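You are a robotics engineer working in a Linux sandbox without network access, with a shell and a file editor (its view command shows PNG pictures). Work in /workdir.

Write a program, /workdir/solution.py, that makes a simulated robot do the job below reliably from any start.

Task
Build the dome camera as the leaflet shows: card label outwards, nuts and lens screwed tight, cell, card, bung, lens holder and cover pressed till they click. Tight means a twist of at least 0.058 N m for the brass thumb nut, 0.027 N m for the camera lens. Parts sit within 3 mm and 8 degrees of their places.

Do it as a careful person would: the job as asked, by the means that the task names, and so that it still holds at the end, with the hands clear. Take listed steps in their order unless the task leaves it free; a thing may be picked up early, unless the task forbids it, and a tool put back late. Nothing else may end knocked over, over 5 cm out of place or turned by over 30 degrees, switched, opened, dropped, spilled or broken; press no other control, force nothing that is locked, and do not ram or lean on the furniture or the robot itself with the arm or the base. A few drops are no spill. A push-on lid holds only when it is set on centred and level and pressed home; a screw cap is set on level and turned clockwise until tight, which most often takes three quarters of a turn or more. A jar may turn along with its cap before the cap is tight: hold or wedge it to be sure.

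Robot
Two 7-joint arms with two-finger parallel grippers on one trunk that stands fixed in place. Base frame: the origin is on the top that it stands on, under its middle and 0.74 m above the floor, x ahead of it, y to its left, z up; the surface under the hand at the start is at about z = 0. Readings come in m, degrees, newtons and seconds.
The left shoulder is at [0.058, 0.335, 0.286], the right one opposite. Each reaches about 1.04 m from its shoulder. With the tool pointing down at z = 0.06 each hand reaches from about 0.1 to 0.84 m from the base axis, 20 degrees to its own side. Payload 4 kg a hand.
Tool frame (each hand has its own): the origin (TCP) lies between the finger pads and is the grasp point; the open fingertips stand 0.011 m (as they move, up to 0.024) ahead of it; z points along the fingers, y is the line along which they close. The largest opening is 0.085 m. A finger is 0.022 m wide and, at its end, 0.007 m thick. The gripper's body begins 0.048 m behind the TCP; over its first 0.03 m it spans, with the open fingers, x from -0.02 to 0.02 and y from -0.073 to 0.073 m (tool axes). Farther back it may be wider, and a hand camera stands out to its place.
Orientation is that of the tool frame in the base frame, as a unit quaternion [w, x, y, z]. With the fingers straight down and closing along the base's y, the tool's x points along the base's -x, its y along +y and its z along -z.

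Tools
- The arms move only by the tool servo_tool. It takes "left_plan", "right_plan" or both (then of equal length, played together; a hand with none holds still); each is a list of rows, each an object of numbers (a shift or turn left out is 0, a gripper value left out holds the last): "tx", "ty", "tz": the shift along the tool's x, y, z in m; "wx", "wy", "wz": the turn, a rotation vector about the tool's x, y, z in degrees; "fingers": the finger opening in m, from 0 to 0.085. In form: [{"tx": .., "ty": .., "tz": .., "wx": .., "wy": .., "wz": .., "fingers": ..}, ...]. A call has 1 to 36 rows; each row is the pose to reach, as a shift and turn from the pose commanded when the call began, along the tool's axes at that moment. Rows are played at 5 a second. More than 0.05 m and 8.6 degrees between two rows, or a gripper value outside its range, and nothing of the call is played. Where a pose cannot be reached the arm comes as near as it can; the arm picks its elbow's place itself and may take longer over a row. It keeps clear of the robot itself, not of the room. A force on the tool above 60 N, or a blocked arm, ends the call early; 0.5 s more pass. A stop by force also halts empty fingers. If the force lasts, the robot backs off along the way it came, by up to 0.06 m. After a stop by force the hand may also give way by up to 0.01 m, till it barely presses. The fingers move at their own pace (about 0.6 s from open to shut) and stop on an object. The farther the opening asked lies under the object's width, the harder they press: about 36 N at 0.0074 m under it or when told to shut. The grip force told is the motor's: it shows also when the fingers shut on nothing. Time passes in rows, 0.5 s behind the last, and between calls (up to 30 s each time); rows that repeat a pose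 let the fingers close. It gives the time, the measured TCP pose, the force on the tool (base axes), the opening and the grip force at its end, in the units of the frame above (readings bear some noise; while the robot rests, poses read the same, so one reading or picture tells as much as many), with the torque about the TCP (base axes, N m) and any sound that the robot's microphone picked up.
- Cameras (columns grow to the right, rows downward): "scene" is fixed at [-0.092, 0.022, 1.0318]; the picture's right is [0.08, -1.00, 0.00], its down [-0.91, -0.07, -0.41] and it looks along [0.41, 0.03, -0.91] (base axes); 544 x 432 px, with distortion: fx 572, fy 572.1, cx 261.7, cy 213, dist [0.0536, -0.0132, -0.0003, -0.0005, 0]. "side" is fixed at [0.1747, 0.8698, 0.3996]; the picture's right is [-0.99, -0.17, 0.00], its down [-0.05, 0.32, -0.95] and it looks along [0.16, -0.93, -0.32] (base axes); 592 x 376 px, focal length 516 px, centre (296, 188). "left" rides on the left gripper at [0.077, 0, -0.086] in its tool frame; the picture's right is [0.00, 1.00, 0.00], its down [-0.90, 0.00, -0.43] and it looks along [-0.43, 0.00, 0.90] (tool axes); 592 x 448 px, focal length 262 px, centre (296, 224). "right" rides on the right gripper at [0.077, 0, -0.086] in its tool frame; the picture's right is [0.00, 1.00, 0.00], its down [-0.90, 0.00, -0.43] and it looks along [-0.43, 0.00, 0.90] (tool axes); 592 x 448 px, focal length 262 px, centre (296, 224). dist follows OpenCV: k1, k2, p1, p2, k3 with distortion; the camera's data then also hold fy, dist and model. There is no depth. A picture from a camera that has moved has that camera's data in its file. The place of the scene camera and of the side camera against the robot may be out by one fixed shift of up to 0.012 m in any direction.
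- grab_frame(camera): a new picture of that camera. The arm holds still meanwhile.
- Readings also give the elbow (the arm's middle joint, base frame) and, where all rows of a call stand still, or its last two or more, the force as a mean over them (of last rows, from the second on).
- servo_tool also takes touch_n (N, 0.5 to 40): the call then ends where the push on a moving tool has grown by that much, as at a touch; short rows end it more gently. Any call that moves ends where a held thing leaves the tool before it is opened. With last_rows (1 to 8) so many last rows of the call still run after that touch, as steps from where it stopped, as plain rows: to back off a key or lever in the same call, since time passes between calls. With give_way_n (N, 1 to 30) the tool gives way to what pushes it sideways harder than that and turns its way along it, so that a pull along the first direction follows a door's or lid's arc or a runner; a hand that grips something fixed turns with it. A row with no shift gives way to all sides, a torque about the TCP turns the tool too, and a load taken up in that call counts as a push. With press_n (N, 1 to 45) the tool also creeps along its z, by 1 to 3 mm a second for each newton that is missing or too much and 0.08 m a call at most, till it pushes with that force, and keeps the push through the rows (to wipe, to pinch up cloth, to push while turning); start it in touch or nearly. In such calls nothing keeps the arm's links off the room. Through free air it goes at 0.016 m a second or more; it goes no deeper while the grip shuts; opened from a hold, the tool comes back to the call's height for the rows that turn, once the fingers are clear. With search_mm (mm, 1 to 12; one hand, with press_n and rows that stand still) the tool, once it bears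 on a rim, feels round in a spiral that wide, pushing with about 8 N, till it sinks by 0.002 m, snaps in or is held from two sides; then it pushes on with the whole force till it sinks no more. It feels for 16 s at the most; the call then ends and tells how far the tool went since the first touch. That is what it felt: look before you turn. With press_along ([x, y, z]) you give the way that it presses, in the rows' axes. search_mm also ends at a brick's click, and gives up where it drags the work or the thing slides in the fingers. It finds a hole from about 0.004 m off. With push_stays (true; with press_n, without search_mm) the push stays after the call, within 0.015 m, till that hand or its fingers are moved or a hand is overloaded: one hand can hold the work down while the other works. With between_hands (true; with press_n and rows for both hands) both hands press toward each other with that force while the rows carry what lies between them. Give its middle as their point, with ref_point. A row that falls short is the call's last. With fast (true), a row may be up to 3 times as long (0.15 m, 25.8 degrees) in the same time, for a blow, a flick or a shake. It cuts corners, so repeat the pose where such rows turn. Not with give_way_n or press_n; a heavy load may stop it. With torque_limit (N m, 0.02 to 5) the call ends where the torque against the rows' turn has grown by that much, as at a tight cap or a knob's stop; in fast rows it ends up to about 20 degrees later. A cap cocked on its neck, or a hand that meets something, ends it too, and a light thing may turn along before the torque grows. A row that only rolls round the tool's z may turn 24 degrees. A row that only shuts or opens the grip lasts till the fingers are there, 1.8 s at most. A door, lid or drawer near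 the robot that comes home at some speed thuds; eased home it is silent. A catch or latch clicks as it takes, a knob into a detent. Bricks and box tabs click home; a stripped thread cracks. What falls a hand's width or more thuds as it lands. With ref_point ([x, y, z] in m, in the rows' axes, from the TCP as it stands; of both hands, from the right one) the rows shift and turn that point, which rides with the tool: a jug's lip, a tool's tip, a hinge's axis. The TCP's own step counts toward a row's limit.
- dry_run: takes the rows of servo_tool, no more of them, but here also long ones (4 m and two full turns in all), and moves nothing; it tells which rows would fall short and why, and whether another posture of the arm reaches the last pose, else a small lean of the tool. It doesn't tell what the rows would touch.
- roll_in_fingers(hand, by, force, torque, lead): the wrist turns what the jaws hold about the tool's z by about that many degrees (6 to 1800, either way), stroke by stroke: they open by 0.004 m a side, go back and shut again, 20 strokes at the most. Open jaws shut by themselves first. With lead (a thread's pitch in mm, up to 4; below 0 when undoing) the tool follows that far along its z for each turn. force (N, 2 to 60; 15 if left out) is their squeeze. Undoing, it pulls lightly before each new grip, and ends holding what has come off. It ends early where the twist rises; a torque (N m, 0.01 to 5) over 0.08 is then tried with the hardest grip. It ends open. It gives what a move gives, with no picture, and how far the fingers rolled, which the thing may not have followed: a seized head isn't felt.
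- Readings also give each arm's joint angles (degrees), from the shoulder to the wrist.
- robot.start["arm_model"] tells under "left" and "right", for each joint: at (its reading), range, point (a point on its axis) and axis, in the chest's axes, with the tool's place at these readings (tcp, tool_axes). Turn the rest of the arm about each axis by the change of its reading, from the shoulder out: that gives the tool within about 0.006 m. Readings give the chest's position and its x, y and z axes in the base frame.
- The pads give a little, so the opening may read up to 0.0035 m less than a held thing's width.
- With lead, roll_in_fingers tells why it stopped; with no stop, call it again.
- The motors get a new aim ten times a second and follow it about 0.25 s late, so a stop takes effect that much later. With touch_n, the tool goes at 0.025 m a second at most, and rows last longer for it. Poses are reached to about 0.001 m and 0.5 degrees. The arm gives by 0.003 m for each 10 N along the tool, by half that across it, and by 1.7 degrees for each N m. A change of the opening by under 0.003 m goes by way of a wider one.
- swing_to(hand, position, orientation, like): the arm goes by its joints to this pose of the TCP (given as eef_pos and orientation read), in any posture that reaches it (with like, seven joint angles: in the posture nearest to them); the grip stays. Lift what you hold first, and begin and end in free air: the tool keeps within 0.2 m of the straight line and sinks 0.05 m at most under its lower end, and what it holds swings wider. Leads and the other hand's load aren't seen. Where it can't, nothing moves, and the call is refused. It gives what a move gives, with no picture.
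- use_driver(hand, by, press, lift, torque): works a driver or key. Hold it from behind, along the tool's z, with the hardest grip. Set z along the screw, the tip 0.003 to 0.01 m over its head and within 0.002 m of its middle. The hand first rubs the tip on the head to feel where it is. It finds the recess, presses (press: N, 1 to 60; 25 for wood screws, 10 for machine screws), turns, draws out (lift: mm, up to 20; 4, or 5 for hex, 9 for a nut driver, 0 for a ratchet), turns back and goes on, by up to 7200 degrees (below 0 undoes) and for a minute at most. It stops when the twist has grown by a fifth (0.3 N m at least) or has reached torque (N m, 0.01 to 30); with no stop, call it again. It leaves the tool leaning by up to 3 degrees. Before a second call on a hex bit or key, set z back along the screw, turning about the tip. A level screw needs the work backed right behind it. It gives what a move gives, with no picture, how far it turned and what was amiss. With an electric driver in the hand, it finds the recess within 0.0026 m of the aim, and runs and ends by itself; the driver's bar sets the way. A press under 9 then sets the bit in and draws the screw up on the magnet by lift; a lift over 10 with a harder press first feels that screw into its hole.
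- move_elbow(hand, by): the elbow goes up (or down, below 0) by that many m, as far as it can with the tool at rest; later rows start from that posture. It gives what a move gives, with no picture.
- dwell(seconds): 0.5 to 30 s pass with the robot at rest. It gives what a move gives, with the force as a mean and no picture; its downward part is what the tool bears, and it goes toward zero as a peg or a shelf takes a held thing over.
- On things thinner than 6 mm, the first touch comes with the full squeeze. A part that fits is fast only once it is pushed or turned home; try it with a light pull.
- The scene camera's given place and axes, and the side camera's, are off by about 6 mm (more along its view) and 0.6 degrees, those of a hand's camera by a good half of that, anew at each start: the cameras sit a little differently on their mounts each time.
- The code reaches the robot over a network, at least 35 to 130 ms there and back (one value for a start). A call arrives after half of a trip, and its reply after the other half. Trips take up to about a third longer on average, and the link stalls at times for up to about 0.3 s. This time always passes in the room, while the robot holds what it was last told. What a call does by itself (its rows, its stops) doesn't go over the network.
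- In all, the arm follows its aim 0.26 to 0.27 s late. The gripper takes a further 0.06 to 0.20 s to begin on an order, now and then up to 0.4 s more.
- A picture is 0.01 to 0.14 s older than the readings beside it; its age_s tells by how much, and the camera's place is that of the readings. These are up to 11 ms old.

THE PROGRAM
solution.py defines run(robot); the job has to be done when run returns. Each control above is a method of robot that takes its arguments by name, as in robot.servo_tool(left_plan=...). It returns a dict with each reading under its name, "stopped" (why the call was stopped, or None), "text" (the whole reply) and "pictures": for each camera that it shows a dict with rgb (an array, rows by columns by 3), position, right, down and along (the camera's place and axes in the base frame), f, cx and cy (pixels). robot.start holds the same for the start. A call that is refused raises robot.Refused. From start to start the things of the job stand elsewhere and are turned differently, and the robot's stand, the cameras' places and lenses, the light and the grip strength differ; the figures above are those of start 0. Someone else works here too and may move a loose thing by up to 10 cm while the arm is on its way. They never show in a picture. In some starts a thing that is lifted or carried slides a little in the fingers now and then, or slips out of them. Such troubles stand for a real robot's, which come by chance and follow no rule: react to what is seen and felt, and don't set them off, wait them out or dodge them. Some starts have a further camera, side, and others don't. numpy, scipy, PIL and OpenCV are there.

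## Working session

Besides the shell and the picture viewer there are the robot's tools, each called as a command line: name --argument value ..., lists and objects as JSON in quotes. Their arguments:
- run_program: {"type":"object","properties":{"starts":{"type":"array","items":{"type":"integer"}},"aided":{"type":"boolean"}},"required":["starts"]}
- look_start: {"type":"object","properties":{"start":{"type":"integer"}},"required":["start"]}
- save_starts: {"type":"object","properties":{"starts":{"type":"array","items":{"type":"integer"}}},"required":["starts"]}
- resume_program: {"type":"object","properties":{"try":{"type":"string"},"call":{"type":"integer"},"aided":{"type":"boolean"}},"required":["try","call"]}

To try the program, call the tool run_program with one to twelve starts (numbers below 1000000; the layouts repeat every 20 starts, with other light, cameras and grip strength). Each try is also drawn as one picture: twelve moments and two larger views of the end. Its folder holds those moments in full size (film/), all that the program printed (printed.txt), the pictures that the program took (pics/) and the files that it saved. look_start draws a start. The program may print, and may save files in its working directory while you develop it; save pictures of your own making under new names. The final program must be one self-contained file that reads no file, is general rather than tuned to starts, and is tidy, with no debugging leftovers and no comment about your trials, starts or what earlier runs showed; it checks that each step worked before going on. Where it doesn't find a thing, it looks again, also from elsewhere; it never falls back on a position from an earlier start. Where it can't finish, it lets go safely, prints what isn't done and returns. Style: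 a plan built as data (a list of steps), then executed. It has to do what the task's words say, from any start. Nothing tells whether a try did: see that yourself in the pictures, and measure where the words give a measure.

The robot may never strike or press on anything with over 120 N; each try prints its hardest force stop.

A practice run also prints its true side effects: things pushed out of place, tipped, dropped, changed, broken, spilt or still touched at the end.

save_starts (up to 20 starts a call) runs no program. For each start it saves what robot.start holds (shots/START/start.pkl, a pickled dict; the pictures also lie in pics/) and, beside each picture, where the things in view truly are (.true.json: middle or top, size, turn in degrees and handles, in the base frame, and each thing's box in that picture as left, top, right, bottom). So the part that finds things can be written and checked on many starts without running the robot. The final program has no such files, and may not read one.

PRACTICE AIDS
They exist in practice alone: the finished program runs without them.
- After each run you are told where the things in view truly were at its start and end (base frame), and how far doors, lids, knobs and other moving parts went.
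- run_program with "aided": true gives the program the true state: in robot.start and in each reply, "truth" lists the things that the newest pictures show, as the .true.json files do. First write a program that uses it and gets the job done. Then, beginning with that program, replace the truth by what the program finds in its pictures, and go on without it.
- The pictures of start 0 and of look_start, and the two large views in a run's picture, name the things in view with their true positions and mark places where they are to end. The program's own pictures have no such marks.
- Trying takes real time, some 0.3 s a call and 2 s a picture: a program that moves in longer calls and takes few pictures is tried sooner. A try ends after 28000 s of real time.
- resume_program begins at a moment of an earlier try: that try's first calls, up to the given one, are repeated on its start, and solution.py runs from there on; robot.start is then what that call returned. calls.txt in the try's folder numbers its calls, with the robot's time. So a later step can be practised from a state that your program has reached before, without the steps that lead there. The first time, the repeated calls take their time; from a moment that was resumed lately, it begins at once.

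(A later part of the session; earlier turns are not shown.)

run_program --starts '[406,412,413,414,415,416,417,418,419,421,429,431]' --aided true

```text
start 406: the program ran to its end; ended at 1962 s after 1050 calls; force stops 0; side effects: none; picture: runs/023_start406/film.png
truly, at the start (base frame, m): drying capsule middle [0.254, 0.245, 0.021], turned 74.0 degrees; blue circuit board middle [0.285, 0.045, 0.023], turned -90.0 degrees; green sensor board middle [0.285, 0.145, 0.02], turned -90.0 degrees; board spacer middle [0.463, 0.1, 0.006], turned -87.0 degrees; board spacer middle [0.389, -0.203, 0.014], turned 56.0 degrees; board spacer middle [0.421, 0.121, 0.014], turned 77.0 degrees; night lamp ring middle [0.28, -0.255, 0.02], turned -90.0 degrees; lens collar middle [0.396, -0.033, 0.017], turned 104.0 degrees; memory card middle [0.205, 0.13, 0.024], turned -90.0 degrees; cable hole bung middle [0.331, 0.216, 0.018], turned -128.0 degrees; brass thumb nut middle [0.373, -0.105, 0.013], turned -151.0 degrees; brass thumb nut middle [0.421, -0.197, 0.013], turned 120.0 degrees; brass thumb nut middle [0.468, -0.431, 0.007], turned 88.0 degrees; lens holder middle [0.021, -0.406, 0.01], turned 145.0 degrees; camera lens middle [0.386, -0.153, 0.019], turned 87.0 degrees; dome cover middle [0.37, -0.415, 0.053], turned -90.0 degrees
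truly, at the end (base frame, m): drying capsule middle [0.25, 0.246, 0.02], turned 74.0 degrees; blue circuit board middle [0.267, -0.12, 0.025], turned -90.0 degrees; green sensor board middle [0.267, -0.12, 0.036], turned -90.0 degrees; board spacer middle [0.247, -0.1, 0.028], turned 132.0 degrees; night lamp ring middle [0.279, -0.254, 0.02], turned -90.0 degrees; lens collar middle [0.394, -0.032, 0.017], turned 104.0 degrees; clock cell middle [0.274, -0.164, 0.027], turned -158.0 degrees; memory card middle [0.221, -0.12, 0.032], turned -90.0 degrees; cable hole bung middle [0.328, 0.217, 0.018], turned -127.0 degrees; brass thumb nut middle [0.371, -0.104, 0.013], turned -151.0 degrees; brass thumb nut middle [0.42, -0.196, 0.013], turned 120.0 degrees; brass thumb nut middle [0.468, -0.431, 0.007], turned 88.0 degrees; lens holder middle [0.227, -0.087, 0.029], turned -108.0 degrees; camera lens middle [0.384, -0.152, 0.019], turned 87.0 degrees; dome cover middle [0.37, -0.414, 0.053], turned -90.0 degrees
Trying the card again: injected drop.
Trying the lens holder again: injected drop.
Stopped, because the lens holder does not go into its place. Not fitted: lens holder, lamp ring.

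start 412: the program ran to its end; ended at 1876 s after 1026 calls; force stops 0; side effects: none; picture: runs/023_start412/film.png
truly, at the start (base frame, m): drying capsule middle [0.138, 0.095, 0.012], turned 91.0 degrees; blue circuit board middle [0.335, 0.145, 0.023], turned -90.0 degrees; green sensor board middle [0.335, 0.245, 0.02], turned -90.0 degrees; board spacer middle [0.267, 0.353, 0.015], turned -21.0 degrees; board spacer middle [0.481, -0.073, 0.014], turned 55.0 degrees; board spacer middle [0.32, 0.319, 0.015], turned -27.0 degrees; night lamp ring middle [0.33, -0.155, 0.02], turned -90.0 degrees; lens collar middle [0.199, 0.013, 0.016], turned -30.0 degrees; clock cell middle [0.471, 0.05, 0.021], turned 144.0 degrees; memory card middle [0.255, 0.23, 0.024], turned -90.0 degrees; cable hole bung middle [0.483, 0.232, 0.018], turned 2.0 degrees; brass thumb nut middle [0.491, 0.009, 0.013], turned 161.0 degrees; brass thumb nut middle [0.17, -0.236, 0.005], turned 133.0 degrees; brass thumb nut middle [0.275, -0.444, 0.005], turned -116.0 degrees; lens holder middle [0.156, -0.194, 0.01], turned 59.0 degrees; camera lens middle [0.443, -0.178, 0.019], turned -1.0 degrees
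truly, at the end (base frame, m): drying capsule middle [0.138, 0.095, 0.012], turned 91.0 degrees; blue circuit board middle [0.321, -0.021, 0.026], turned -90.0 degrees; green sensor board middle [0.321, -0.02, 0.037], turned -90.0 degrees; board spacer middle [0.3, 0.0, 0.028], turned -8.0 degrees; board spacer middle [0.3, -0.04, 0.028], turned 56.0 degrees; board spacer middle [0.342, -0.021, 0.028], turned 5.0 degrees; night lamp ring middle [0.33, -0.155, 0.02], turned -90.0 degrees; lens collar middle [0.199, 0.014, 0.015], turned -31.0 degrees; clock cell middle [0.327, -0.065, 0.028], turned 144.0 degrees; memory card middle [0.274, -0.021, 0.032], turned -89.0 degrees; cable hole bung middle [0.482, 0.232, 0.018], turned 3.0 degrees; brass thumb nut middle [0.491, 0.009, 0.013], turned 161.0 degrees; brass thumb nut middle [0.17, -0.236, 0.005], turned 133.0 degrees; brass thumb nut middle [0.275, -0.444, 0.005], turned -116.0 degrees; lens holder middle [0.365, -0.004, 0.027], turned -157.0 degrees; camera lens middle [0.443, -0.178, 0.019], turned -1.0 degrees
Trying the card again: injected drop.
Trying the card again: the fingers met something.
Trying the spacer again: the left arm has no clear way to its goal.
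Trying the lens holder again: injected drop.
Stopped, because the lens holder does not go into its place. Not fitted: lens holder, lamp ring.

start 413: the program ran to its end; ended at 3513 s after 1392 calls; force stops 0; side effects: none; picture: runs/023_start413/film.png
truly, at the start (base frame, m): drying capsule middle [0.449, 0.207, 0.02], turned -57.0 degrees; blue circuit board middle [0.335, 0.295, 0.023], turned -90.0 degrees; green sensor board middle [0.335, 0.395, 0.02], turned -90.0 degrees; board spacer middle [0.456, 0.072, 0.014], turned -122.0 degrees; board spacer middle [0.482, 0.284, 0.014], turned 106.0 degrees; board spacer middle [0.358, 0.456, 0.014], turned -48.0 degrees; night lamp ring middle [0.33, -0.005, 0.02], turned -90.0 degrees; lens collar middle [0.139, -0.033, 0.009], turned -170.0 degrees; clock cell middle [0.211, 0.477, 0.021], turned -31.0 degrees; memory card middle [0.255, 0.38, 0.024], turned -90.0 degrees; cable hole bung middle [0.112, 0.444, 0.01], turned -148.0 degrees; brass thumb nut middle [0.085, -0.096, 0.005], turned -26.0 degrees; brass thumb nut middle [0.494, 0.083, 0.013], turned 176.0 degrees; brass thumb nut middle [0.455, -0.077, 0.013], turned 115.0 degrees; lens holder middle [0.491, -0.057, 0.018], turned 58.0 degrees; camera lens middle [0.43, 0.031, 0.019], turned 66.0 degrees
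truly, at the end (base frame, m): drying capsule middle [0.449, 0.207, 0.02], turned -57.0 degrees; blue circuit board middle [0.32, 0.129, 0.026], turned -90.0 degrees; green sensor board middle [0.321, 0.129, 0.035], turned -90.0 degrees; board spacer middle [0.456, 0.072, 0.014], turned -122.0 degrees; board spacer middle [0.299, 0.129, 0.028], turned 155.0 degrees; board spacer middle [0.358, 0.456, 0.014], turned -48.0 degrees; night lamp ring middle [0.323, 0.13, 0.048], turned -30.0 degrees; lens collar middle [0.139, -0.033, 0.009], turned -170.0 degrees; clock cell middle [0.326, 0.085, 0.029], turned -46.0 degrees; memory card middle [0.271, 0.379, 0.009], turned 180.0 degrees; cable hole bung middle [0.112, 0.444, 0.01], turned -148.0 degrees; brass thumb nut middle [0.085, -0.096, 0.005], turned -26.0 degrees; brass thumb nut middle [0.494, 0.083, 0.013], turned 176.0 degrees; brass thumb nut middle [0.455, -0.077, 0.013], turned 115.0 degrees; lens holder middle [0.322, 0.129, 0.043], turned 90.0 degrees; camera lens middle [0.43, 0.031, 0.019], turned 66.0 degrees
Trying the card again: injected drop.
card FAILED the card does not go into its place
Trying the spacer again: injected drop.
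Trying the spacer again: no hand can take hold of it.
Trying the spacer again: no hand can take hold of it.
Trying the spacer again: no hand can take hold of it.
Trying the spacer again: no hand can take hold of it.
Trying the spacer again: no hand can take hold of it.
Trying the spacer again: no hand can take hold of it.
Trying the spacer again: no hand can take hold of it.
Trying the spacer again: no hand can take hold of it.
Trying the spacer again: no hand can take hold of it.
Trying the spacer again: no hand can take hold of it.
Trying the spacer again: no hand can take hold of it.
spacer FAILED the spacer does not go into its place
Trying the spacer again: no hand can take hold of it.
Trying the spacer again: no hand can take hold of it.
Trying the spacer again: no hand can take hold of it.
Trying the spacer again: no hand can take hold of it.
Trying the spacer again: no hand can take hold of it.
Trying the spacer again: no hand can take hold of it.
Trying the spacer again: no hand can take hold of it.
Trying the spacer again: no hand can take hold of it.
Trying the spacer again: no hand can take hold of it.
Trying the spacer again: no hand can take hold of it.
Trying the spacer again: no hand can take hold of it.
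Trying the spacer again: no hand can take hold of it.
spacer FAILED the spacer does not go into its place
Trying the spacer again: no hand can take hold of it.
Trying the spacer again: no hand can take hold of it.
Trying the spacer again: no hand can take hold of it.
Trying the spacer again: no hand can take hold of it.
Trying the spacer again: no hand can take hold of it.
Trying the spacer again: no hand can take hold of it.
Trying the spacer again: no hand can take hold of it.
Trying the spacer again: no hand can take hold of it.
Trying the spacer again: no hand can take hold of it.
Trying the spacer again: no hand can take hold of it.
Trying the spacer again: no hand can take hold of it.
Trying the spacer again: no hand can take hold of it.
spacer FAILED the spacer does not go into its place
Trying the lens holder again: it needs a harder push than the grip bears.
Trying the lamp ring again: injected drop.
The dome camera is built.

start 414: the program ran to its end; ended at 1626 s after 893 calls; force stops 0; side effects: none; picture: runs/023_start414/film.png
truly, at the start (base frame, m): drying capsule middle [0.459, 0.068, 0.02], turned -50.0 degrees; blue circuit board middle [0.335, 0.295, 0.023], turned -90.0 degrees; green sensor board middle [0.335, 0.395, 0.02], turned -90.0 degrees; board spacer middle [0.439, 0.234, 0.014], turned -147.0 degrees; board spacer middle [0.496, 0.177, 0.014], turned -51.0 degrees; board spacer middle [0.112, 0.258, 0.006], turned -41.0 degrees; night lamp ring middle [0.33, -0.005, 0.02], turned -90.0 degrees; lens collar middle [0.125, 0.004, 0.009], turned -139.0 degrees; clock cell middle [0.141, 0.133, 0.013], turned -91.0 degrees; memory card middle [0.255, 0.38, 0.024], turned -90.0 degrees; cable hole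 bung middle [0.145, 0.3, 0.01], turned 174.0 degrees; brass thumb nut middle [0.22, 0.09, 0.013], turned 103.0 degrees; brass thumb nut middle [0.116, -0.21, 0.005], turned -108.0 degrees; brass thumb nut middle [0.115, -0.095, 0.005], turned -6.0 degrees; lens holder middle [0.179, -0.277, 0.01], turned 35.0 degrees; camera lens middle [0.466, 0.014, 0.019], turned 131.0 degrees
truly, at the end (base frame, m): drying capsule middle [0.462, 0.065, 0.02], turned -50.0 degrees; blue circuit board middle [0.324, 0.128, 0.026], turned -91.0 degrees; green sensor board middle [0.325, 0.127, 0.037], turned -90.0 degrees; board spacer middle [0.304, 0.149, 0.028], turned -146.0 degrees; board spacer middle [0.304, 0.108, 0.028], turned -64.0 degrees; board spacer middle [0.345, 0.128, 0.028], turned -104.0 degrees; night lamp ring middle [0.332, -0.006, 0.02], turned -91.0 degrees; lens collar middle [0.125, 0.004, 0.009], turned -139.0 degrees; clock cell middle [0.33, 0.083, 0.028], turned -91.0 degrees; memory card middle [0.278, 0.128, 0.033], turned -91.0 degrees; cable hole bung middle [0.145, 0.3, 0.01], turned 174.0 degrees; brass thumb nut middle [0.223, 0.09, 0.013], turned 102.0 degrees; brass thumb nut middle [0.116, -0.21, 0.005], turned -108.0 degrees; brass thumb nut middle [0.115, -0.095, 0.005], turned -6.0 degrees; lens holder middle [0.286, 0.163, 0.029], turned 42.0 degrees; camera lens middle [0.469, 0.011, 0.019], turned 130.0 degrees
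Trying the card again: injected drop.
Trying the lens holder again: injected drop.
Stopped, because the lens holder does not go into its place. Not fitted: lens holder, lamp ring.

start 415: the program ran to its end; ended at 2113 s after 1122 calls; force stops 0; side effects: none; picture: runs/023_start415/film.png
truly, at the start (base frame, m): drying capsule middle [0.238, 0.27, 0.02], turned -71.0 degrees; blue circuit board middle [0.335, 0.095, 0.023], turned -90.0 degrees; green sensor board middle [0.335, 0.195, 0.02], turned -90.0 degrees; board spacer middle [0.207, -0.118, 0.014], turned 41.0 degrees; board spacer middle [0.5, 0.099, 0.015], turned 136.0 degrees; board spacer middle [0.464, 0.051, 0.014], turned -40.0 degrees; night lamp ring middle [0.33, -0.205, 0.02], turned -90.0 degrees; lens collar middle [0.467, -0.098, 0.017], turned -137.0 degrees; clock cell middle [0.492, 0.161, 0.022], turned 69.0 degrees; memory card middle [0.255, 0.18, 0.024], turned -90.0 degrees; cable hole bung middle [0.095, 0.077, 0.01], turned 81.0 degrees; brass thumb nut middle [0.461, -0.227, 0.013], turned -68.0 degrees; brass thumb nut middle [0.127, -0.107, 0.005], turned -74.0 degrees; brass thumb nut middle [0.043, -0.237, 0.005], turned 136.0 degrees; lens holder middle [0.5, -0.194, 0.019], turned -97.0 degrees; camera lens middle [0.147, -0.2, 0.011], turned -178.0 degrees
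truly, at the end (base frame, m): drying capsule middle [0.238, 0.27, 0.02], turned -71.0 degrees; blue circuit board middle [0.319, -0.061, 0.049], turned -84.0 degrees; green sensor board middle [0.335, 0.195, 0.02], turned -90.0 degrees; board spacer middle [0.207, -0.118, 0.014], turned 41.0 degrees; board spacer middle [0.5, 0.099, 0.015], turned 136.0 degrees; board spacer middle [0.464, 0.051, 0.014], turned -40.0 degrees; night lamp ring middle [0.33, -0.205, 0.02], turned -90.0 degrees; lens collar middle [0.467, -0.098, 0.017], turned -137.0 degrees; clock cell middle [0.325, -0.115, 0.027], turned 69.0 degrees; memory card middle [0.253, 0.106, 0.009], turned -88.0 degrees; cable hole bung middle [0.095, 0.077, 0.01], turned 81.0 degrees; brass thumb nut middle [0.127, -0.107, 0.005], turned -74.0 degrees; brass thumb nut middle [0.043, -0.237, 0.005], turned 136.0 degrees; lens holder middle [0.5, -0.194, 0.019], turned -97.0 degrees; camera lens middle [0.147, -0.2, 0.011], turned -178.0 degrees; dome cover middle [0.339, -0.472, 0.051], turned -5.0 degrees
Trying the card again: injected drop.
Trying the card again: it is not between the fingers.
Trying the card again: it is not between the fingers.
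Trying the card again: it is not between the fingers.
Trying the card again: it is not between the fingers.
Trying the card again: it is not between the fingers.
Trying the card again: it is not between the fingers.
Trying the card again: it is not between the fingers.
Trying the card again: it is not between the fingers.
Trying the card again: the right arm did not get through: stopped in row 1 (right hand): the held thing left the tool; the commanded pose is now the measured one.
Trying the card again: it is not between the fingers.
Trying the card again: it is not between the fingers.
card FAILED the card does not go into its place
Trying the blue board again: the left arm did not get through: stopped in row 7 (left hand): the held thing left the tool; the commanded pose is now the measured one.
Stopped, because the blue board is not to be found. Not fitted: blue board, spacer, spacer, spacer, green board, lens holder, lamp ring.

start 416: the program ran to its end; ended at 2594 s after 1489 calls; force stops 0; side effects: none; picture: runs/023_start416/film.png
truly, at the start (base frame, m): drying capsule middle [0.055, -0.065, 0.012], turned -42.0 degrees; blue circuit board middle [0.335, -0.005, 0.023], turned -90.0 degrees; green sensor board middle [0.335, 0.095, 0.02], turned -90.0 degrees; board spacer middle [0.462, -0.242, 0.014], turned 159.0 degrees; board spacer middle [0.448, 0.113, 0.014], turned 34.0 degrees; board spacer middle [0.456, -0.113, 0.014], turned 124.0 degrees; night lamp ring middle [0.33, -0.305, 0.02], turned -90.0 degrees; lens collar middle [0.448, -0.068, 0.017], turned -16.0 degrees; clock cell middle [0.431, -0.147, 0.021], turned 62.0 degrees; memory card middle [0.255, 0.08, 0.024], turned -90.0 degrees; cable hole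 bung middle [0.092, 0.09, 0.01], turned -88.0 degrees; brass thumb nut middle [0.461, -0.193, 0.013], turned 154.0 degrees; brass thumb nut middle [0.185, -0.088, 0.005], turned 55.0 degrees; brass thumb nut middle [0.17, -0.51, 0.005], turned 45.0 degrees; lens holder middle [0.546, -0.429, 0.01], turned 73.0 degrees; camera lens middle [0.163, -0.161, 0.011], turned -12.0 degrees
truly, at the end (base frame, m): drying capsule middle [0.055, -0.065, 0.012], turned -42.0 degrees; blue circuit board middle [0.33, -0.174, 0.026], turned -91.0 degrees; green sensor board middle [0.34, 0.098, 0.02], turned -88.0 degrees; board spacer middle [0.31, -0.153, 0.028], turned 165.0 degrees; board spacer middle [0.351, -0.173, 0.028], turned -26.0 degrees; board spacer middle [0.329, -0.188, 0.034], turned 36.0 degrees; night lamp ring middle [0.336, -0.308, 0.02], turned -91.0 degrees; lens collar middle [0.459, -0.074, 0.017], turned -17.0 degrees; clock cell middle [0.335, -0.218, 0.028], turned 61.0 degrees; memory card middle [0.283, -0.172, 0.032], turned -90.0 degrees; cable hole bung middle [0.092, 0.09, 0.01], turned -88.0 degrees; brass thumb nut middle [0.469, -0.199, 0.013], turned 153.0 degrees; brass thumb nut middle [0.185, -0.088, 0.005], turned 55.0 degrees; brass thumb nut middle [0.17, -0.51, 0.005], turned 45.0 degrees; lens holder middle [0.546, -0.429, 0.01], turned 73.0 degrees; camera lens middle [0.163, -0.161, 0.011], turned -12.0 degrees
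Trying the card again: injected drop.
Trying the card again: the right arm has no clear way to its goal.
Trying the spacer again: injected drop.
spacer FAILED the spacer does not go into its place
Trying the green board again: it does not find its socket.
Trying the green board again: it does not find its socket.
Trying the green board again: it has strayed from its socket.
Trying the green board again: it does not find its socket.
Trying the green board again: it does not find its socket.
Trying the green board again: it has strayed from its socket.
Trying the green board again: it has strayed from its socket.
Trying the green board again: it does not find its socket.
Stopped, because the green board does not go into its place. Not fitted: green board, lens holder, lamp ring.

start 417: the program ran to its end; ended at 4 s after 1 calls; force stops 0; side effects: none; picture: runs/023_start417/film.png
truly, at the start (base frame, m): drying capsule middle [0.162, 0.372, 0.006], turned -2.0 degrees; blue circuit board middle [0.285, 0.145, 0.023], turned -90.0 degrees; green sensor board middle [0.285, 0.245, 0.02], turned -90.0 degrees; board spacer middle [0.465, 0.207, 0.006], turned -87.0 degrees; board spacer middle [0.24, 0.311, 0.015], turned -176.0 degrees; board spacer middle [0.425, 0.203, 0.014], turned -167.0 degrees; night lamp ring middle [0.28, -0.155, 0.02], turned -90.0 degrees; lens collar middle [0.417, -0.1, 0.017], turned 25.0 degrees; clock cell middle [0.319, 0.324, 0.022], turned 104.0 degrees; memory card middle [0.205, 0.23, 0.024], turned -90.0 degrees; cable hole bung middle [0.443, 0.155, 0.018], turned 157.0 degrees; brass thumb nut middle [0.065, 0.058, 0.005], turned -163.0 degrees; brass thumb nut middle [0.426, 0.026, 0.013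], turned -47.0 degrees; lens holder middle [0.368, -0.179, 0.018], turned 2.0 degrees; camera lens middle [0.24, -0.359, 0.019], turned -69.0 degrees; dome cover middle [0.37, -0.315, 0.053], turned -90.0 degrees
truly, at the end (base frame, m): drying capsule middle [0.162, 0.372, 0.006], turned -2.0 degrees; blue circuit board middle [0.285, 0.145, 0.023], turned -90.0 degrees; green sensor board middle [0.285, 0.245, 0.02], turned -90.0 degrees; board spacer middle [0.465, 0.207, 0.006], turned -87.0 degrees; board spacer middle [0.24, 0.311, 0.015], turned -176.0 degrees; board spacer middle [0.425, 0.203, 0.014], turned -167.0 degrees; night lamp ring middle [0.28, -0.155, 0.02], turned -90.0 degrees; lens collar middle [0.417, -0.1, 0.017], turned 25.0 degrees; clock cell middle [0.319, 0.324, 0.022], turned 104.0 degrees; memory card middle [0.205, 0.23, 0.024], turned -90.0 degrees; cable hole bung middle [0.443, 0.155, 0.018], turned 157.0 degrees; brass thumb nut middle [0.065, 0.058, 0.005], turned -163.0 degrees; brass thumb nut middle [0.426, 0.026, 0.013], turned -47.0 degrees; lens holder middle [0.368, -0.179, 0.018], turned 2.0 degrees; camera lens middle [0.24, -0.359, 0.019], turned -69.0 degrees; dome cover middle [0.37, -0.315, 0.053], turned -90.0 degrees
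Stopped, because the left arm has no clear way to its goal. Not fitted: cell, card, blue board, spacer, spacer, spacer, green board, lens holder, lamp ring.

start 418: the program ran to its end; ended at 1492 s after 891 calls; force stops 0; side effects: none; picture: runs/023_start418/film.png
truly, at the start (base frame, m): drying capsule middle [0.076, 0.032, 0.012], turned 26.0 degrees; blue circuit board middle [0.285, 0.045, 0.023], turned -90.0 degrees; green sensor board middle [0.285, 0.145, 0.02], turned -90.0 degrees; board spacer middle [0.384, -0.056, 0.014], turned 9.0 degrees; board spacer middle [0.411, -0.155, 0.014], turned 6.0 degrees; board spacer middle [0.404, 0.126, 0.014], turned -11.0 degrees; night lamp ring middle [0.28, -0.255, 0.02], turned -90.0 degrees; lens collar middle [0.1, -0.116, 0.009], turned -172.0 degrees; clock cell middle [0.265, 0.208, 0.022], turned -19.0 degrees; memory card middle [0.205, 0.13, 0.024], turned -90.0 degrees; cable hole bung middle [0.419, 0.079, 0.018], turned 121.0 degrees; brass thumb nut middle [0.447, -0.319, 0.013], turned -87.0 degrees; brass thumb nut middle [0.426, -0.101, 0.013], turned -36.0 degrees; brass thumb nut middle [0.177, -0.119, 0.013], turned 123.0 degrees; lens holder middle [0.203, -0.451, 0.018], turned -170.0 degrees; camera lens middle [0.404, -0.212, 0.019], turned 44.0 degrees
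truly, at the end (base frame, m): drying capsule middle [0.076, 0.032, 0.012], turned 26.0 degrees; blue circuit board middle [0.269, -0.12, 0.026], turned -90.0 degrees; green sensor board middle [0.27, -0.119, 0.037], turned -90.0 degrees; board spacer middle [0.249, -0.1, 0.028], turned 21.0 degrees; board spacer middle [0.29, -0.12, 0.028], turned -25.0 degrees; board spacer middle [0.249, -0.14, 0.028], turned 1.0 degrees; night lamp ring middle [0.271, -0.118, 0.051], turned 180.0 degrees; lens collar middle [0.1, -0.116, 0.009], turned -172.0 degrees; clock cell middle [0.275, -0.165, 0.028], turned -14.0 degrees; memory card middle [0.224, -0.119, 0.032], turned -90.0 degrees; cable hole bung middle [0.418, 0.079, 0.018], turned 121.0 degrees; brass thumb nut middle [0.447, -0.319, 0.013], turned -87.0 degrees; brass thumb nut middle [0.426, -0.101, 0.013], turned -36.0 degrees; brass thumb nut middle [0.177, -0.119, 0.013], turned 123.0 degrees; lens holder middle [0.27, -0.119, 0.046], turned 0.0 degrees; camera lens middle [0.404, -0.212, 0.019], turned 44.0 degrees
Trying the card again: injected drop.
Trying the lens holder again: injected drop.
Trying the lamp ring again: injected drop.
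The dome camera is built.

start 419: the program ran to its end; ended at 1680 s after 1000 calls; force stops 0; side effects: none; picture: runs/023_start419/film.png
truly, at the start (base frame, m): drying capsule middle [0.147, 0.05, 0.012], turned -56.0 degrees; blue circuit board middle [0.335, 0.145, 0.023], turned -90.0 degrees; green sensor board middle [0.335, 0.245, 0.02], turned -90.0 degrees; board spacer middle [0.424, 0.098, 0.014], turned 8.0 degrees; board spacer middle [0.438, -0.004, 0.014], turned -64.0 degrees; board spacer middle [0.463, 0.034, 0.014], turned -66.0 degrees; night lamp ring middle [0.33, -0.155, 0.02], turned -90.0 degrees; lens collar middle [0.195, -0.064, 0.014], turned -90.0 degrees; clock cell middle [0.294, 0.336, 0.021], turned 30.0 degrees; memory card middle [0.255, 0.23, 0.024], turned -90.0 degrees; cable hole bung middle [0.501, 0.248, 0.018], turned -166.0 degrees; brass thumb nut middle [0.219, -0.005, 0.013], turned -4.0 degrees; brass thumb nut middle [0.212, 0.038, 0.013], turned -7.0 degrees; brass thumb nut middle [0.366, -0.351, 0.013], turned -89.0 degrees; lens holder middle [0.297, -0.433, 0.01], turned 33.0 degrees; camera lens middle [0.112, -0.092, 0.011], turned 26.0 degrees
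truly, at the end (base frame, m): drying capsule middle [0.147, 0.05, 0.012], turned -56.0 degrees; blue circuit board middle [0.32, -0.021, 0.026], turned -90.0 degrees; green sensor board middle [0.321, -0.02, 0.037], turned -90.0 degrees; board spacer middle [0.301, 0.0, 0.028], turned 58.0 degrees; board spacer middle [0.341, -0.02, 0.028], turned -96.0 degrees; board spacer middle [0.3, -0.04, 0.028], turned -140.0 degrees; night lamp ring middle [0.32, -0.019, 0.051], turned -120.0 degrees; lens collar middle [0.197, -0.064, 0.014], turned -91.0 degrees; clock cell middle [0.326, -0.065, 0.028], turned 29.0 degrees; memory card middle [0.247, 0.187, 0.009], turned -90.0 degrees; cable hole bung middle [0.501, 0.248, 0.018], turned -166.0 degrees; brass thumb nut middle [0.219, -0.005, 0.013], turned -4.0 degrees; brass thumb nut middle [0.212, 0.038, 0.013], turned -7.0 degrees; brass thumb nut middle [0.366, -0.351, 0.013], turned -89.0 degrees; lens holder middle [0.321, -0.02, 0.046], turned 90.0 degrees; camera lens middle [0.112, -0.092, 0.011], turned 26.0 degrees
Trying the card again: injected drop.
Trying the card again: it is not between the fingers.
Trying the card again: it is not between the fingers.
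Trying the card again: it is not between the fingers.
Trying the card again: it is not between the fingers.
Trying the card again: the right arm did not get through: stopped in row 1 (right hand): the held thing left the tool; the commanded pose is now the measured one.
Trying the card again: the fingers met something.
card FAILED the card does not go into its place
Trying the spacer again: the right arm did not get through: stopped in row 7 (right hand): the held thing left the tool; the commanded pose is now the measured one.
Trying the lens holder again: injected drop.
Trying the lamp ring again: injected drop.
The dome camera is built.

start 421: the program ran to its end; ended at 1748 s after 945 calls; force stops 0; side effects: none; picture: runs/023_start421/film.png
truly, at the start (base frame, m): drying capsule middle [0.241, 0.327, 0.02], turned 134.0 degrees; blue circuit board middle [0.285, 0.145, 0.023], turned -90.0 degrees; green sensor board middle [0.285, 0.245, 0.02], turned -90.0 degrees; board spacer middle [0.102, 0.202, 0.006], turned 152.0 degrees; board spacer middle [0.395, -0.054, 0.014], turned 18.0 degrees; board spacer middle [0.178, -0.049, 0.014], turned -150.0 degrees; night lamp ring middle [0.28, -0.155, 0.02], turned -90.0 degrees; lens collar middle [0.394, -0.151, 0.017], turned 130.0 degrees; clock cell middle [0.184, 0.348, 0.021], turned 165.0 degrees; memory card middle [0.205, 0.23, 0.024], turned -90.0 degrees; cable hole bung middle [0.374, 0.183, 0.018], turned -28.0 degrees; brass thumb nut middle [0.1, -0.106, 0.005], turned 109.0 degrees; brass thumb nut middle [0.276, -0.341, 0.013], turned -121.0 degrees; brass thumb nut middle [0.129, 0.068, 0.005], turned -82.0 degrees; lens holder middle [0.119, -0.148, 0.01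], turned -119.0 degrees; camera lens middle [0.412, -0.237, 0.019], turned -166.0 degrees
truly, at the end (base frame, m): drying capsule middle [0.241, 0.327, 0.02], turned 134.0 degrees; blue circuit board middle [0.27, -0.019, 0.026], turned -91.0 degrees; green sensor board middle [0.269, -0.019, 0.036], turned -91.0 degrees; board spacer middle [0.249, 0.001, 0.028], turned 64.0 degrees; night lamp ring middle [0.28, -0.155, 0.02], turned -90.0 degrees; lens collar middle [0.394, -0.151, 0.017], turned 130.0 degrees; clock cell middle [0.275, -0.065, 0.028], turned 165.0 degrees; memory card middle [0.223, -0.019, 0.032], turned -91.0 degrees; cable hole bung middle [0.374, 0.183, 0.018], turned -28.0 degrees; brass thumb nut middle [0.1, -0.106, 0.005], turned 109.0 degrees; brass thumb nut middle [0.276, -0.341, 0.013], turned -121.0 degrees; brass thumb nut middle [0.129, 0.068, 0.005], turned -82.0 degrees; lens holder middle [0.268, -0.024, 0.048], turned -93.0 degrees; camera lens middle [0.412, -0.237, 0.019], turned -166.0 degrees; dome cover middle [0.444, -0.375, 0.051], turned -94.0 degrees
Trying the card again: injected drop.
Trying the lens holder again: injected drop.
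Stopped, because the lens holder does not go into its place. Not fitted: lens holder, lamp ring.

start 429: the program ran to its end; ended at 1293 s after 822 calls; force stops 0; side effects: none; picture: runs/023_start429/film.png
truly, at the start (base frame, m): drying capsule middle [0.488, 0.229, 0.02], turned 142.0 degrees; blue circuit board middle [0.335, 0.145, 0.023], turned -90.0 degrees; green sensor board middle [0.335, 0.245, 0.02], turned -90.0 degrees; board spacer middle [0.433, 0.004, 0.014], turned 0.0 degrees; board spacer middle [0.492, 0.097, 0.014], turned 144.0 degrees; board spacer middle [0.478, 0.142, 0.014], turned 79.0 degrees; night lamp ring middle [0.33, -0.155, 0.02], turned -90.0 degrees; lens collar middle [0.522, -0.295, 0.009], turned -97.0 degrees; clock cell middle [0.104, 0.249, 0.013], turned -55.0 degrees; memory card middle [0.255, 0.23, 0.024], turned -90.0 degrees; cable hole bung middle [0.335, 0.313, 0.018], turned -102.0 degrees; brass thumb nut middle [0.221, -0.361, 0.013], turned -68.0 degrees; brass thumb nut middle [0.539, -0.342, 0.005], turned 133.0 degrees; brass thumb nut middle [0.504, -0.135, 0.013], turned 3.0 degrees; lens holder middle [0.127, 0.042, 0.01], turned -131.0 degrees; camera lens middle [0.28, -0.392, 0.019], turned -178.0 degrees
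truly, at the end (base frame, m): drying capsule middle [0.488, 0.229, 0.021], turned 142.0 degrees; blue circuit board middle [0.32, -0.02, 0.026], turned -90.0 degrees; green sensor board middle [0.32, -0.02, 0.037], turned -90.0 degrees; board spacer middle [0.3, 0.001, 0.028], turned -43.0 degrees; night lamp ring middle [0.321, -0.02, 0.051], turned -120.0 degrees; lens collar middle [0.522, -0.295, 0.009], turned -97.0 degrees; clock cell middle [0.325, -0.064, 0.028], turned -56.0 degrees; memory card middle [0.274, -0.019, 0.032], turned -91.0 degrees; cable hole bung middle [0.335, 0.313, 0.018], turned -102.0 degrees; brass thumb nut middle [0.221, -0.361, 0.013], turned -68.0 degrees; brass thumb nut middle [0.539, -0.342, 0.005], turned 133.0 degrees; brass thumb nut middle [0.503, -0.135, 0.013], turned 3.0 degrees; lens holder middle [0.32, -0.02, 0.046], turned -90.0 degrees; camera lens middle [0.28, -0.392, 0.019], turned -178.0 degrees; dome cover middle [0.42, -0.315, 0.053], turned -90.0 degrees
Trying the cell again: it is no longer there.
Trying the card again: injected drop.
Trying the card again: it is not between the fingers.
Trying the card again: it is not between the fingers.
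Trying the spacer again: injected drop.
Trying the lamp ring again: injected drop.
The dome camera is built.

start 431: the program ran to its end; ended at 1746 s after 839 calls; force stops 0; side effects: none; picture: runs/023_start431/film.png
truly, at the start (base frame, m): drying capsule middle [0.129, 0.283, 0.012], turned 122.0 degrees; blue circuit board middle [0.335, 0.095, 0.023], turned -90.0 degrees; green sensor board middle [0.335, 0.195, 0.02], turned -90.0 degrees; board spacer middle [0.448, 0.253, 0.015], turned -104.0 degrees; board spacer middle [0.43, 0.173, 0.014], turned -177.0 degrees; board spacer middle [0.229, -0.077, 0.014], turned -13.0 degrees; night lamp ring middle [0.33, -0.205, 0.02], turned -90.0 degrees; lens collar middle [0.486, 0.095, 0.017], turned -159.0 degrees; clock cell middle [0.135, -0.177, 0.013], turned -67.0 degrees; memory card middle [0.255, 0.18, 0.024], turned -90.0 degrees; cable hole bung middle [0.265, 0.284, 0.018], turned 82.0 degrees; brass thumb nut middle [0.152, -0.282, 0.005], turned -32.0 degrees; brass thumb nut middle [0.541, -0.332, 0.005], turned 84.0 degrees; brass thumb nut middle [0.14, -0.067, 0.005], turned -59.0 degrees; lens holder middle [0.053, -0.241, 0.01], turned 138.0 degrees; camera lens middle [0.476, -0.188, 0.019], turned 103.0 degrees
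truly, at the end (base frame, m): drying capsule middle [0.129, 0.283, 0.012], turned 122.0 degrees; blue circuit board middle [0.32, -0.071, 0.026], turned -89.0 degrees; green sensor board middle [0.32, -0.07, 0.034], turned -89.0 degrees; board spacer middle [0.353, -0.105, 0.02], turned -131.0 degrees; board spacer middle [0.43, 0.173, 0.014], turned -177.0 degrees; board spacer middle [0.229, -0.077, 0.014], turned -13.0 degrees; night lamp ring middle [0.321, -0.069, 0.048], turned -180.0 degrees; lens collar middle [0.486, 0.095, 0.017], turned -159.0 degrees; clock cell middle [0.326, -0.115, 0.028], turned -67.0 degrees; memory card middle [0.273, -0.071, 0.032], turned -89.0 degrees; cable hole bung middle [0.265, 0.284, 0.018], turned 82.0 degrees; brass thumb nut middle [0.152, -0.282, 0.005], turned -32.0 degrees; brass thumb nut middle [0.541, -0.332, 0.005], turned 84.0 degrees; brass thumb nut middle [0.14, -0.067, 0.005], turned -59.0 degrees; lens holder middle [0.32, -0.07, 0.043], turned -179.0 degrees; camera lens middle [0.476, -0.188, 0.019], turned 103.0 degrees
Trying the card again: injected drop.
Trying the spacer again: injected drop.
Trying the spacer again: no hand can take hold of it.
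Trying the spacer again: no hand can take hold of it.
Trying the spacer again: no hand can take hold of it.
Trying the spacer again: no hand can take hold of it.
Trying the spacer again: no hand can take hold of it.
Trying the spacer again: no hand can take hold of it.
Trying the spacer again: no hand can take hold of it.
Trying the spacer again: no hand can take hold of it.
Trying the spacer again: no hand can take hold of it.
Trying the spacer again: no hand can take hold of it.
Trying the spacer again: no hand can take hold of it.
spacer FAILED the spacer does not go into its place
Trying the spacer again: no hand can take hold of it.
Trying the spacer again: no hand can take hold of it.
Trying the spacer again: no hand can take hold of it.
Trying the spacer again: no hand can take hold of it.
Trying the spacer again: no hand can take hold of it.
Trying the spacer again: no hand can take hold of it.
Trying the spacer again: no hand can take hold of it.
Trying the spacer again: no hand can take hold of it.
Trying the spacer again: no hand can take hold of it.
Trying the spacer again: no hand can take hold of it.
Trying the spacer again: no hand can take hold of it.
Trying the spacer again: no hand can take hold of it.
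spacer FAILED the spacer does not go into its place
Trying the spacer again: no hand can take hold of it.
Trying the spacer again: no hand can take hold of it.
Trying the spacer again: no hand can take hold of it.
Trying the spacer again: no hand can take hold of it.
Trying the spacer again: no hand can take hold of it.
Trying the spacer again: no hand can take hold of it.
Trying the spacer again: no hand can take hold of it.
Trying the spacer again: no hand can take hold of it.
Trying the spacer again: no hand can take hold of it.
Trying the spacer again: no hand can take hold of it.
Trying the spacer again: no hand can take hold of it.
Trying the spacer again: no hand can take hold of it.
spacer FAILED the spacer does not go into its place
Trying the lamp ring again: injected drop.
The dome camera is built.
```

```bash
cd /workdir; ls; wc -l src/*; cat build; grep -n "def find_base" -A70 src/f_find.py
```

```text
__pycache__
build
dev
lg
lx
pics
runs
shots
solution.py
src
src_019
src_021
src_022
src_old1
src_old2
src_old3
start0
tru.py
v
   145 src/a_geometry.py
   364 src/b_arm.py
   152 src/c_kit.py
   276 src/d_vision.py
   177 src/e_bench.py
   279 src/f_find.py
   291 src/g_plan.py
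   364 src/h_build.py
  2048 total
#!/bin/bash
# usage: build [dev files...]
cd /workdir; cat src/*.py "$@" > solution.py; python -m py_compile solution.py && wc -l solution.py
17:    def find_base(self):
18-        views = []
19-        for x, y in ((0.33, 0.2), (0.42, 0.14), (0.28, 0.3)):
20-            for hand in sorted(self.hands, key=lambda hand: -hand.pose.at[1] * hand.side):
21-                hand.travel(Pose(np.array([x, y * hand.side, 0.27]), tool_axes(0)), WIDE)
22-                views.append(hand.look())
23-            base = find_base(views[-2:])
24-            if base.score > 0.12 and self.calibrate(base):
25-                return
26-        raise Trouble("the base is not to be seen")
27-
28-    def calibrate(self, base):
29-        """Looks at the base from all round with each hand. That tells how the cameras sit, and the base's true place."""
30-        self.bench.set_base(base.pose)
31-        found = []
32-        for hand in self.hands:
33-            hand.splay = np.degrees(np.arcsin(np.clip((base.pose.at[1] * hand.side + 0.065) / 0.28, 0, 0.85)))
34-        for hand in self.hands:
35-            views = []
36-            for yaw, lean in ((0, 0), (60, 25), (90, -25), (180, 0), (135, 25)):
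37-                with suppress(Trouble):
38-                    hand.go(aimed(base.pose.at + Z * 0.02, 0.19, yaw * hand.side, lean))
39-                    views.append(hand.look())
40-            found.append(calibrate(views, hand.camera, base) if len(views) > 2 else Part(BASE, base.pose))
41-        self.bench.set_base(Pose(np.mean([part.pose.at for part in found], axis=0)))
42-        return min(part.score for part in found) > 0.35
43-
44-    def fit_base(self, views, covering=()):
45-        """The base has play in its nest and may be dragged along, so it is fitted anew to close pictures."""
46-        fits = [best_shift(views, self.bench.assembly(), spots(reach, 0.001), covering) for reach in (0.005, 0.015)]
47-        near, far = (rated(views, align(views, part, (1, 1, 0, 0, 0, 0.7), covering=covering), covering) for part in fits)
48-        if far.score > max(PLAIN, near.score + 0.1):
49-            self.bench.move_base(far.pose)
50-        elif near.score > FAIR:
51-            self.bench.move_base(near.pose)
52-
53-    def follow_base(self, hand, covering=()):
54-        """Fits the base to a picture from where the hand is. Gives that picture."""
55-        view = hand.look([solid.moved(hand.pose) for solid in hand.load.solids()] if hand.load else [])
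56-        self.fit_base([view], covering)
57-        return view
58-
59-    def shift_of(self, part, view):
60-        """How far the part truly is from its noted place, in a picture from right above it."""
61-        seen = rated([view], align([view], best_shift([view], part, spots(0.003, 0.0005)), (1, 1, 0, 0, 0, 0)))
62-        if seen.score < FAINT:
63-            raise Trouble("it is no longer there")
64-        return seen.pose.at - part.pose.at
65-
66-    def confirm(self, hand, fitted):
67-        """Checks by sight that a part just let go sits at its place on the base. If not, it counts as loose again."""
68-        bench = self.bench
69-        views = [self.follow_base(hand, Part(fitted.kind, bench.base @ fitted.pose).solids())]
70-        part = Part(fitted.kind, bench.base @ fitted.pose)
71-        for closer in (False, True):
72-            views = self.close_views(part) if closer else views
73-            near = best_shift(views, part, spots(0.002, 0.001), bench.built())
74-            above = best_shift(views, part, np.outer(np.arange(3, 22, 0.5) * MM, Z), bench.built())
75-            if near.score > max(FAINT, above.score):
76-                return
77-        bench.note(best([near, above]))
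78-        raise Trouble("it is not seen in its place")
79-
80-    def scout(self, centres, radius, thorough=False):
81-        """Pictures that together show the ground within the radius of the centres.
82-
83-        The blue board looks much like the card, so unless the look is thorough it is masked.
84-        """
85-        bench = self.bench
86-        masks = bench.leaflet() + [solid for part in bench.loose for solid in part.solids()
87-                                   if part.kind is BLUE_BOARD and CARD in bench.missing() and not thorough]
```

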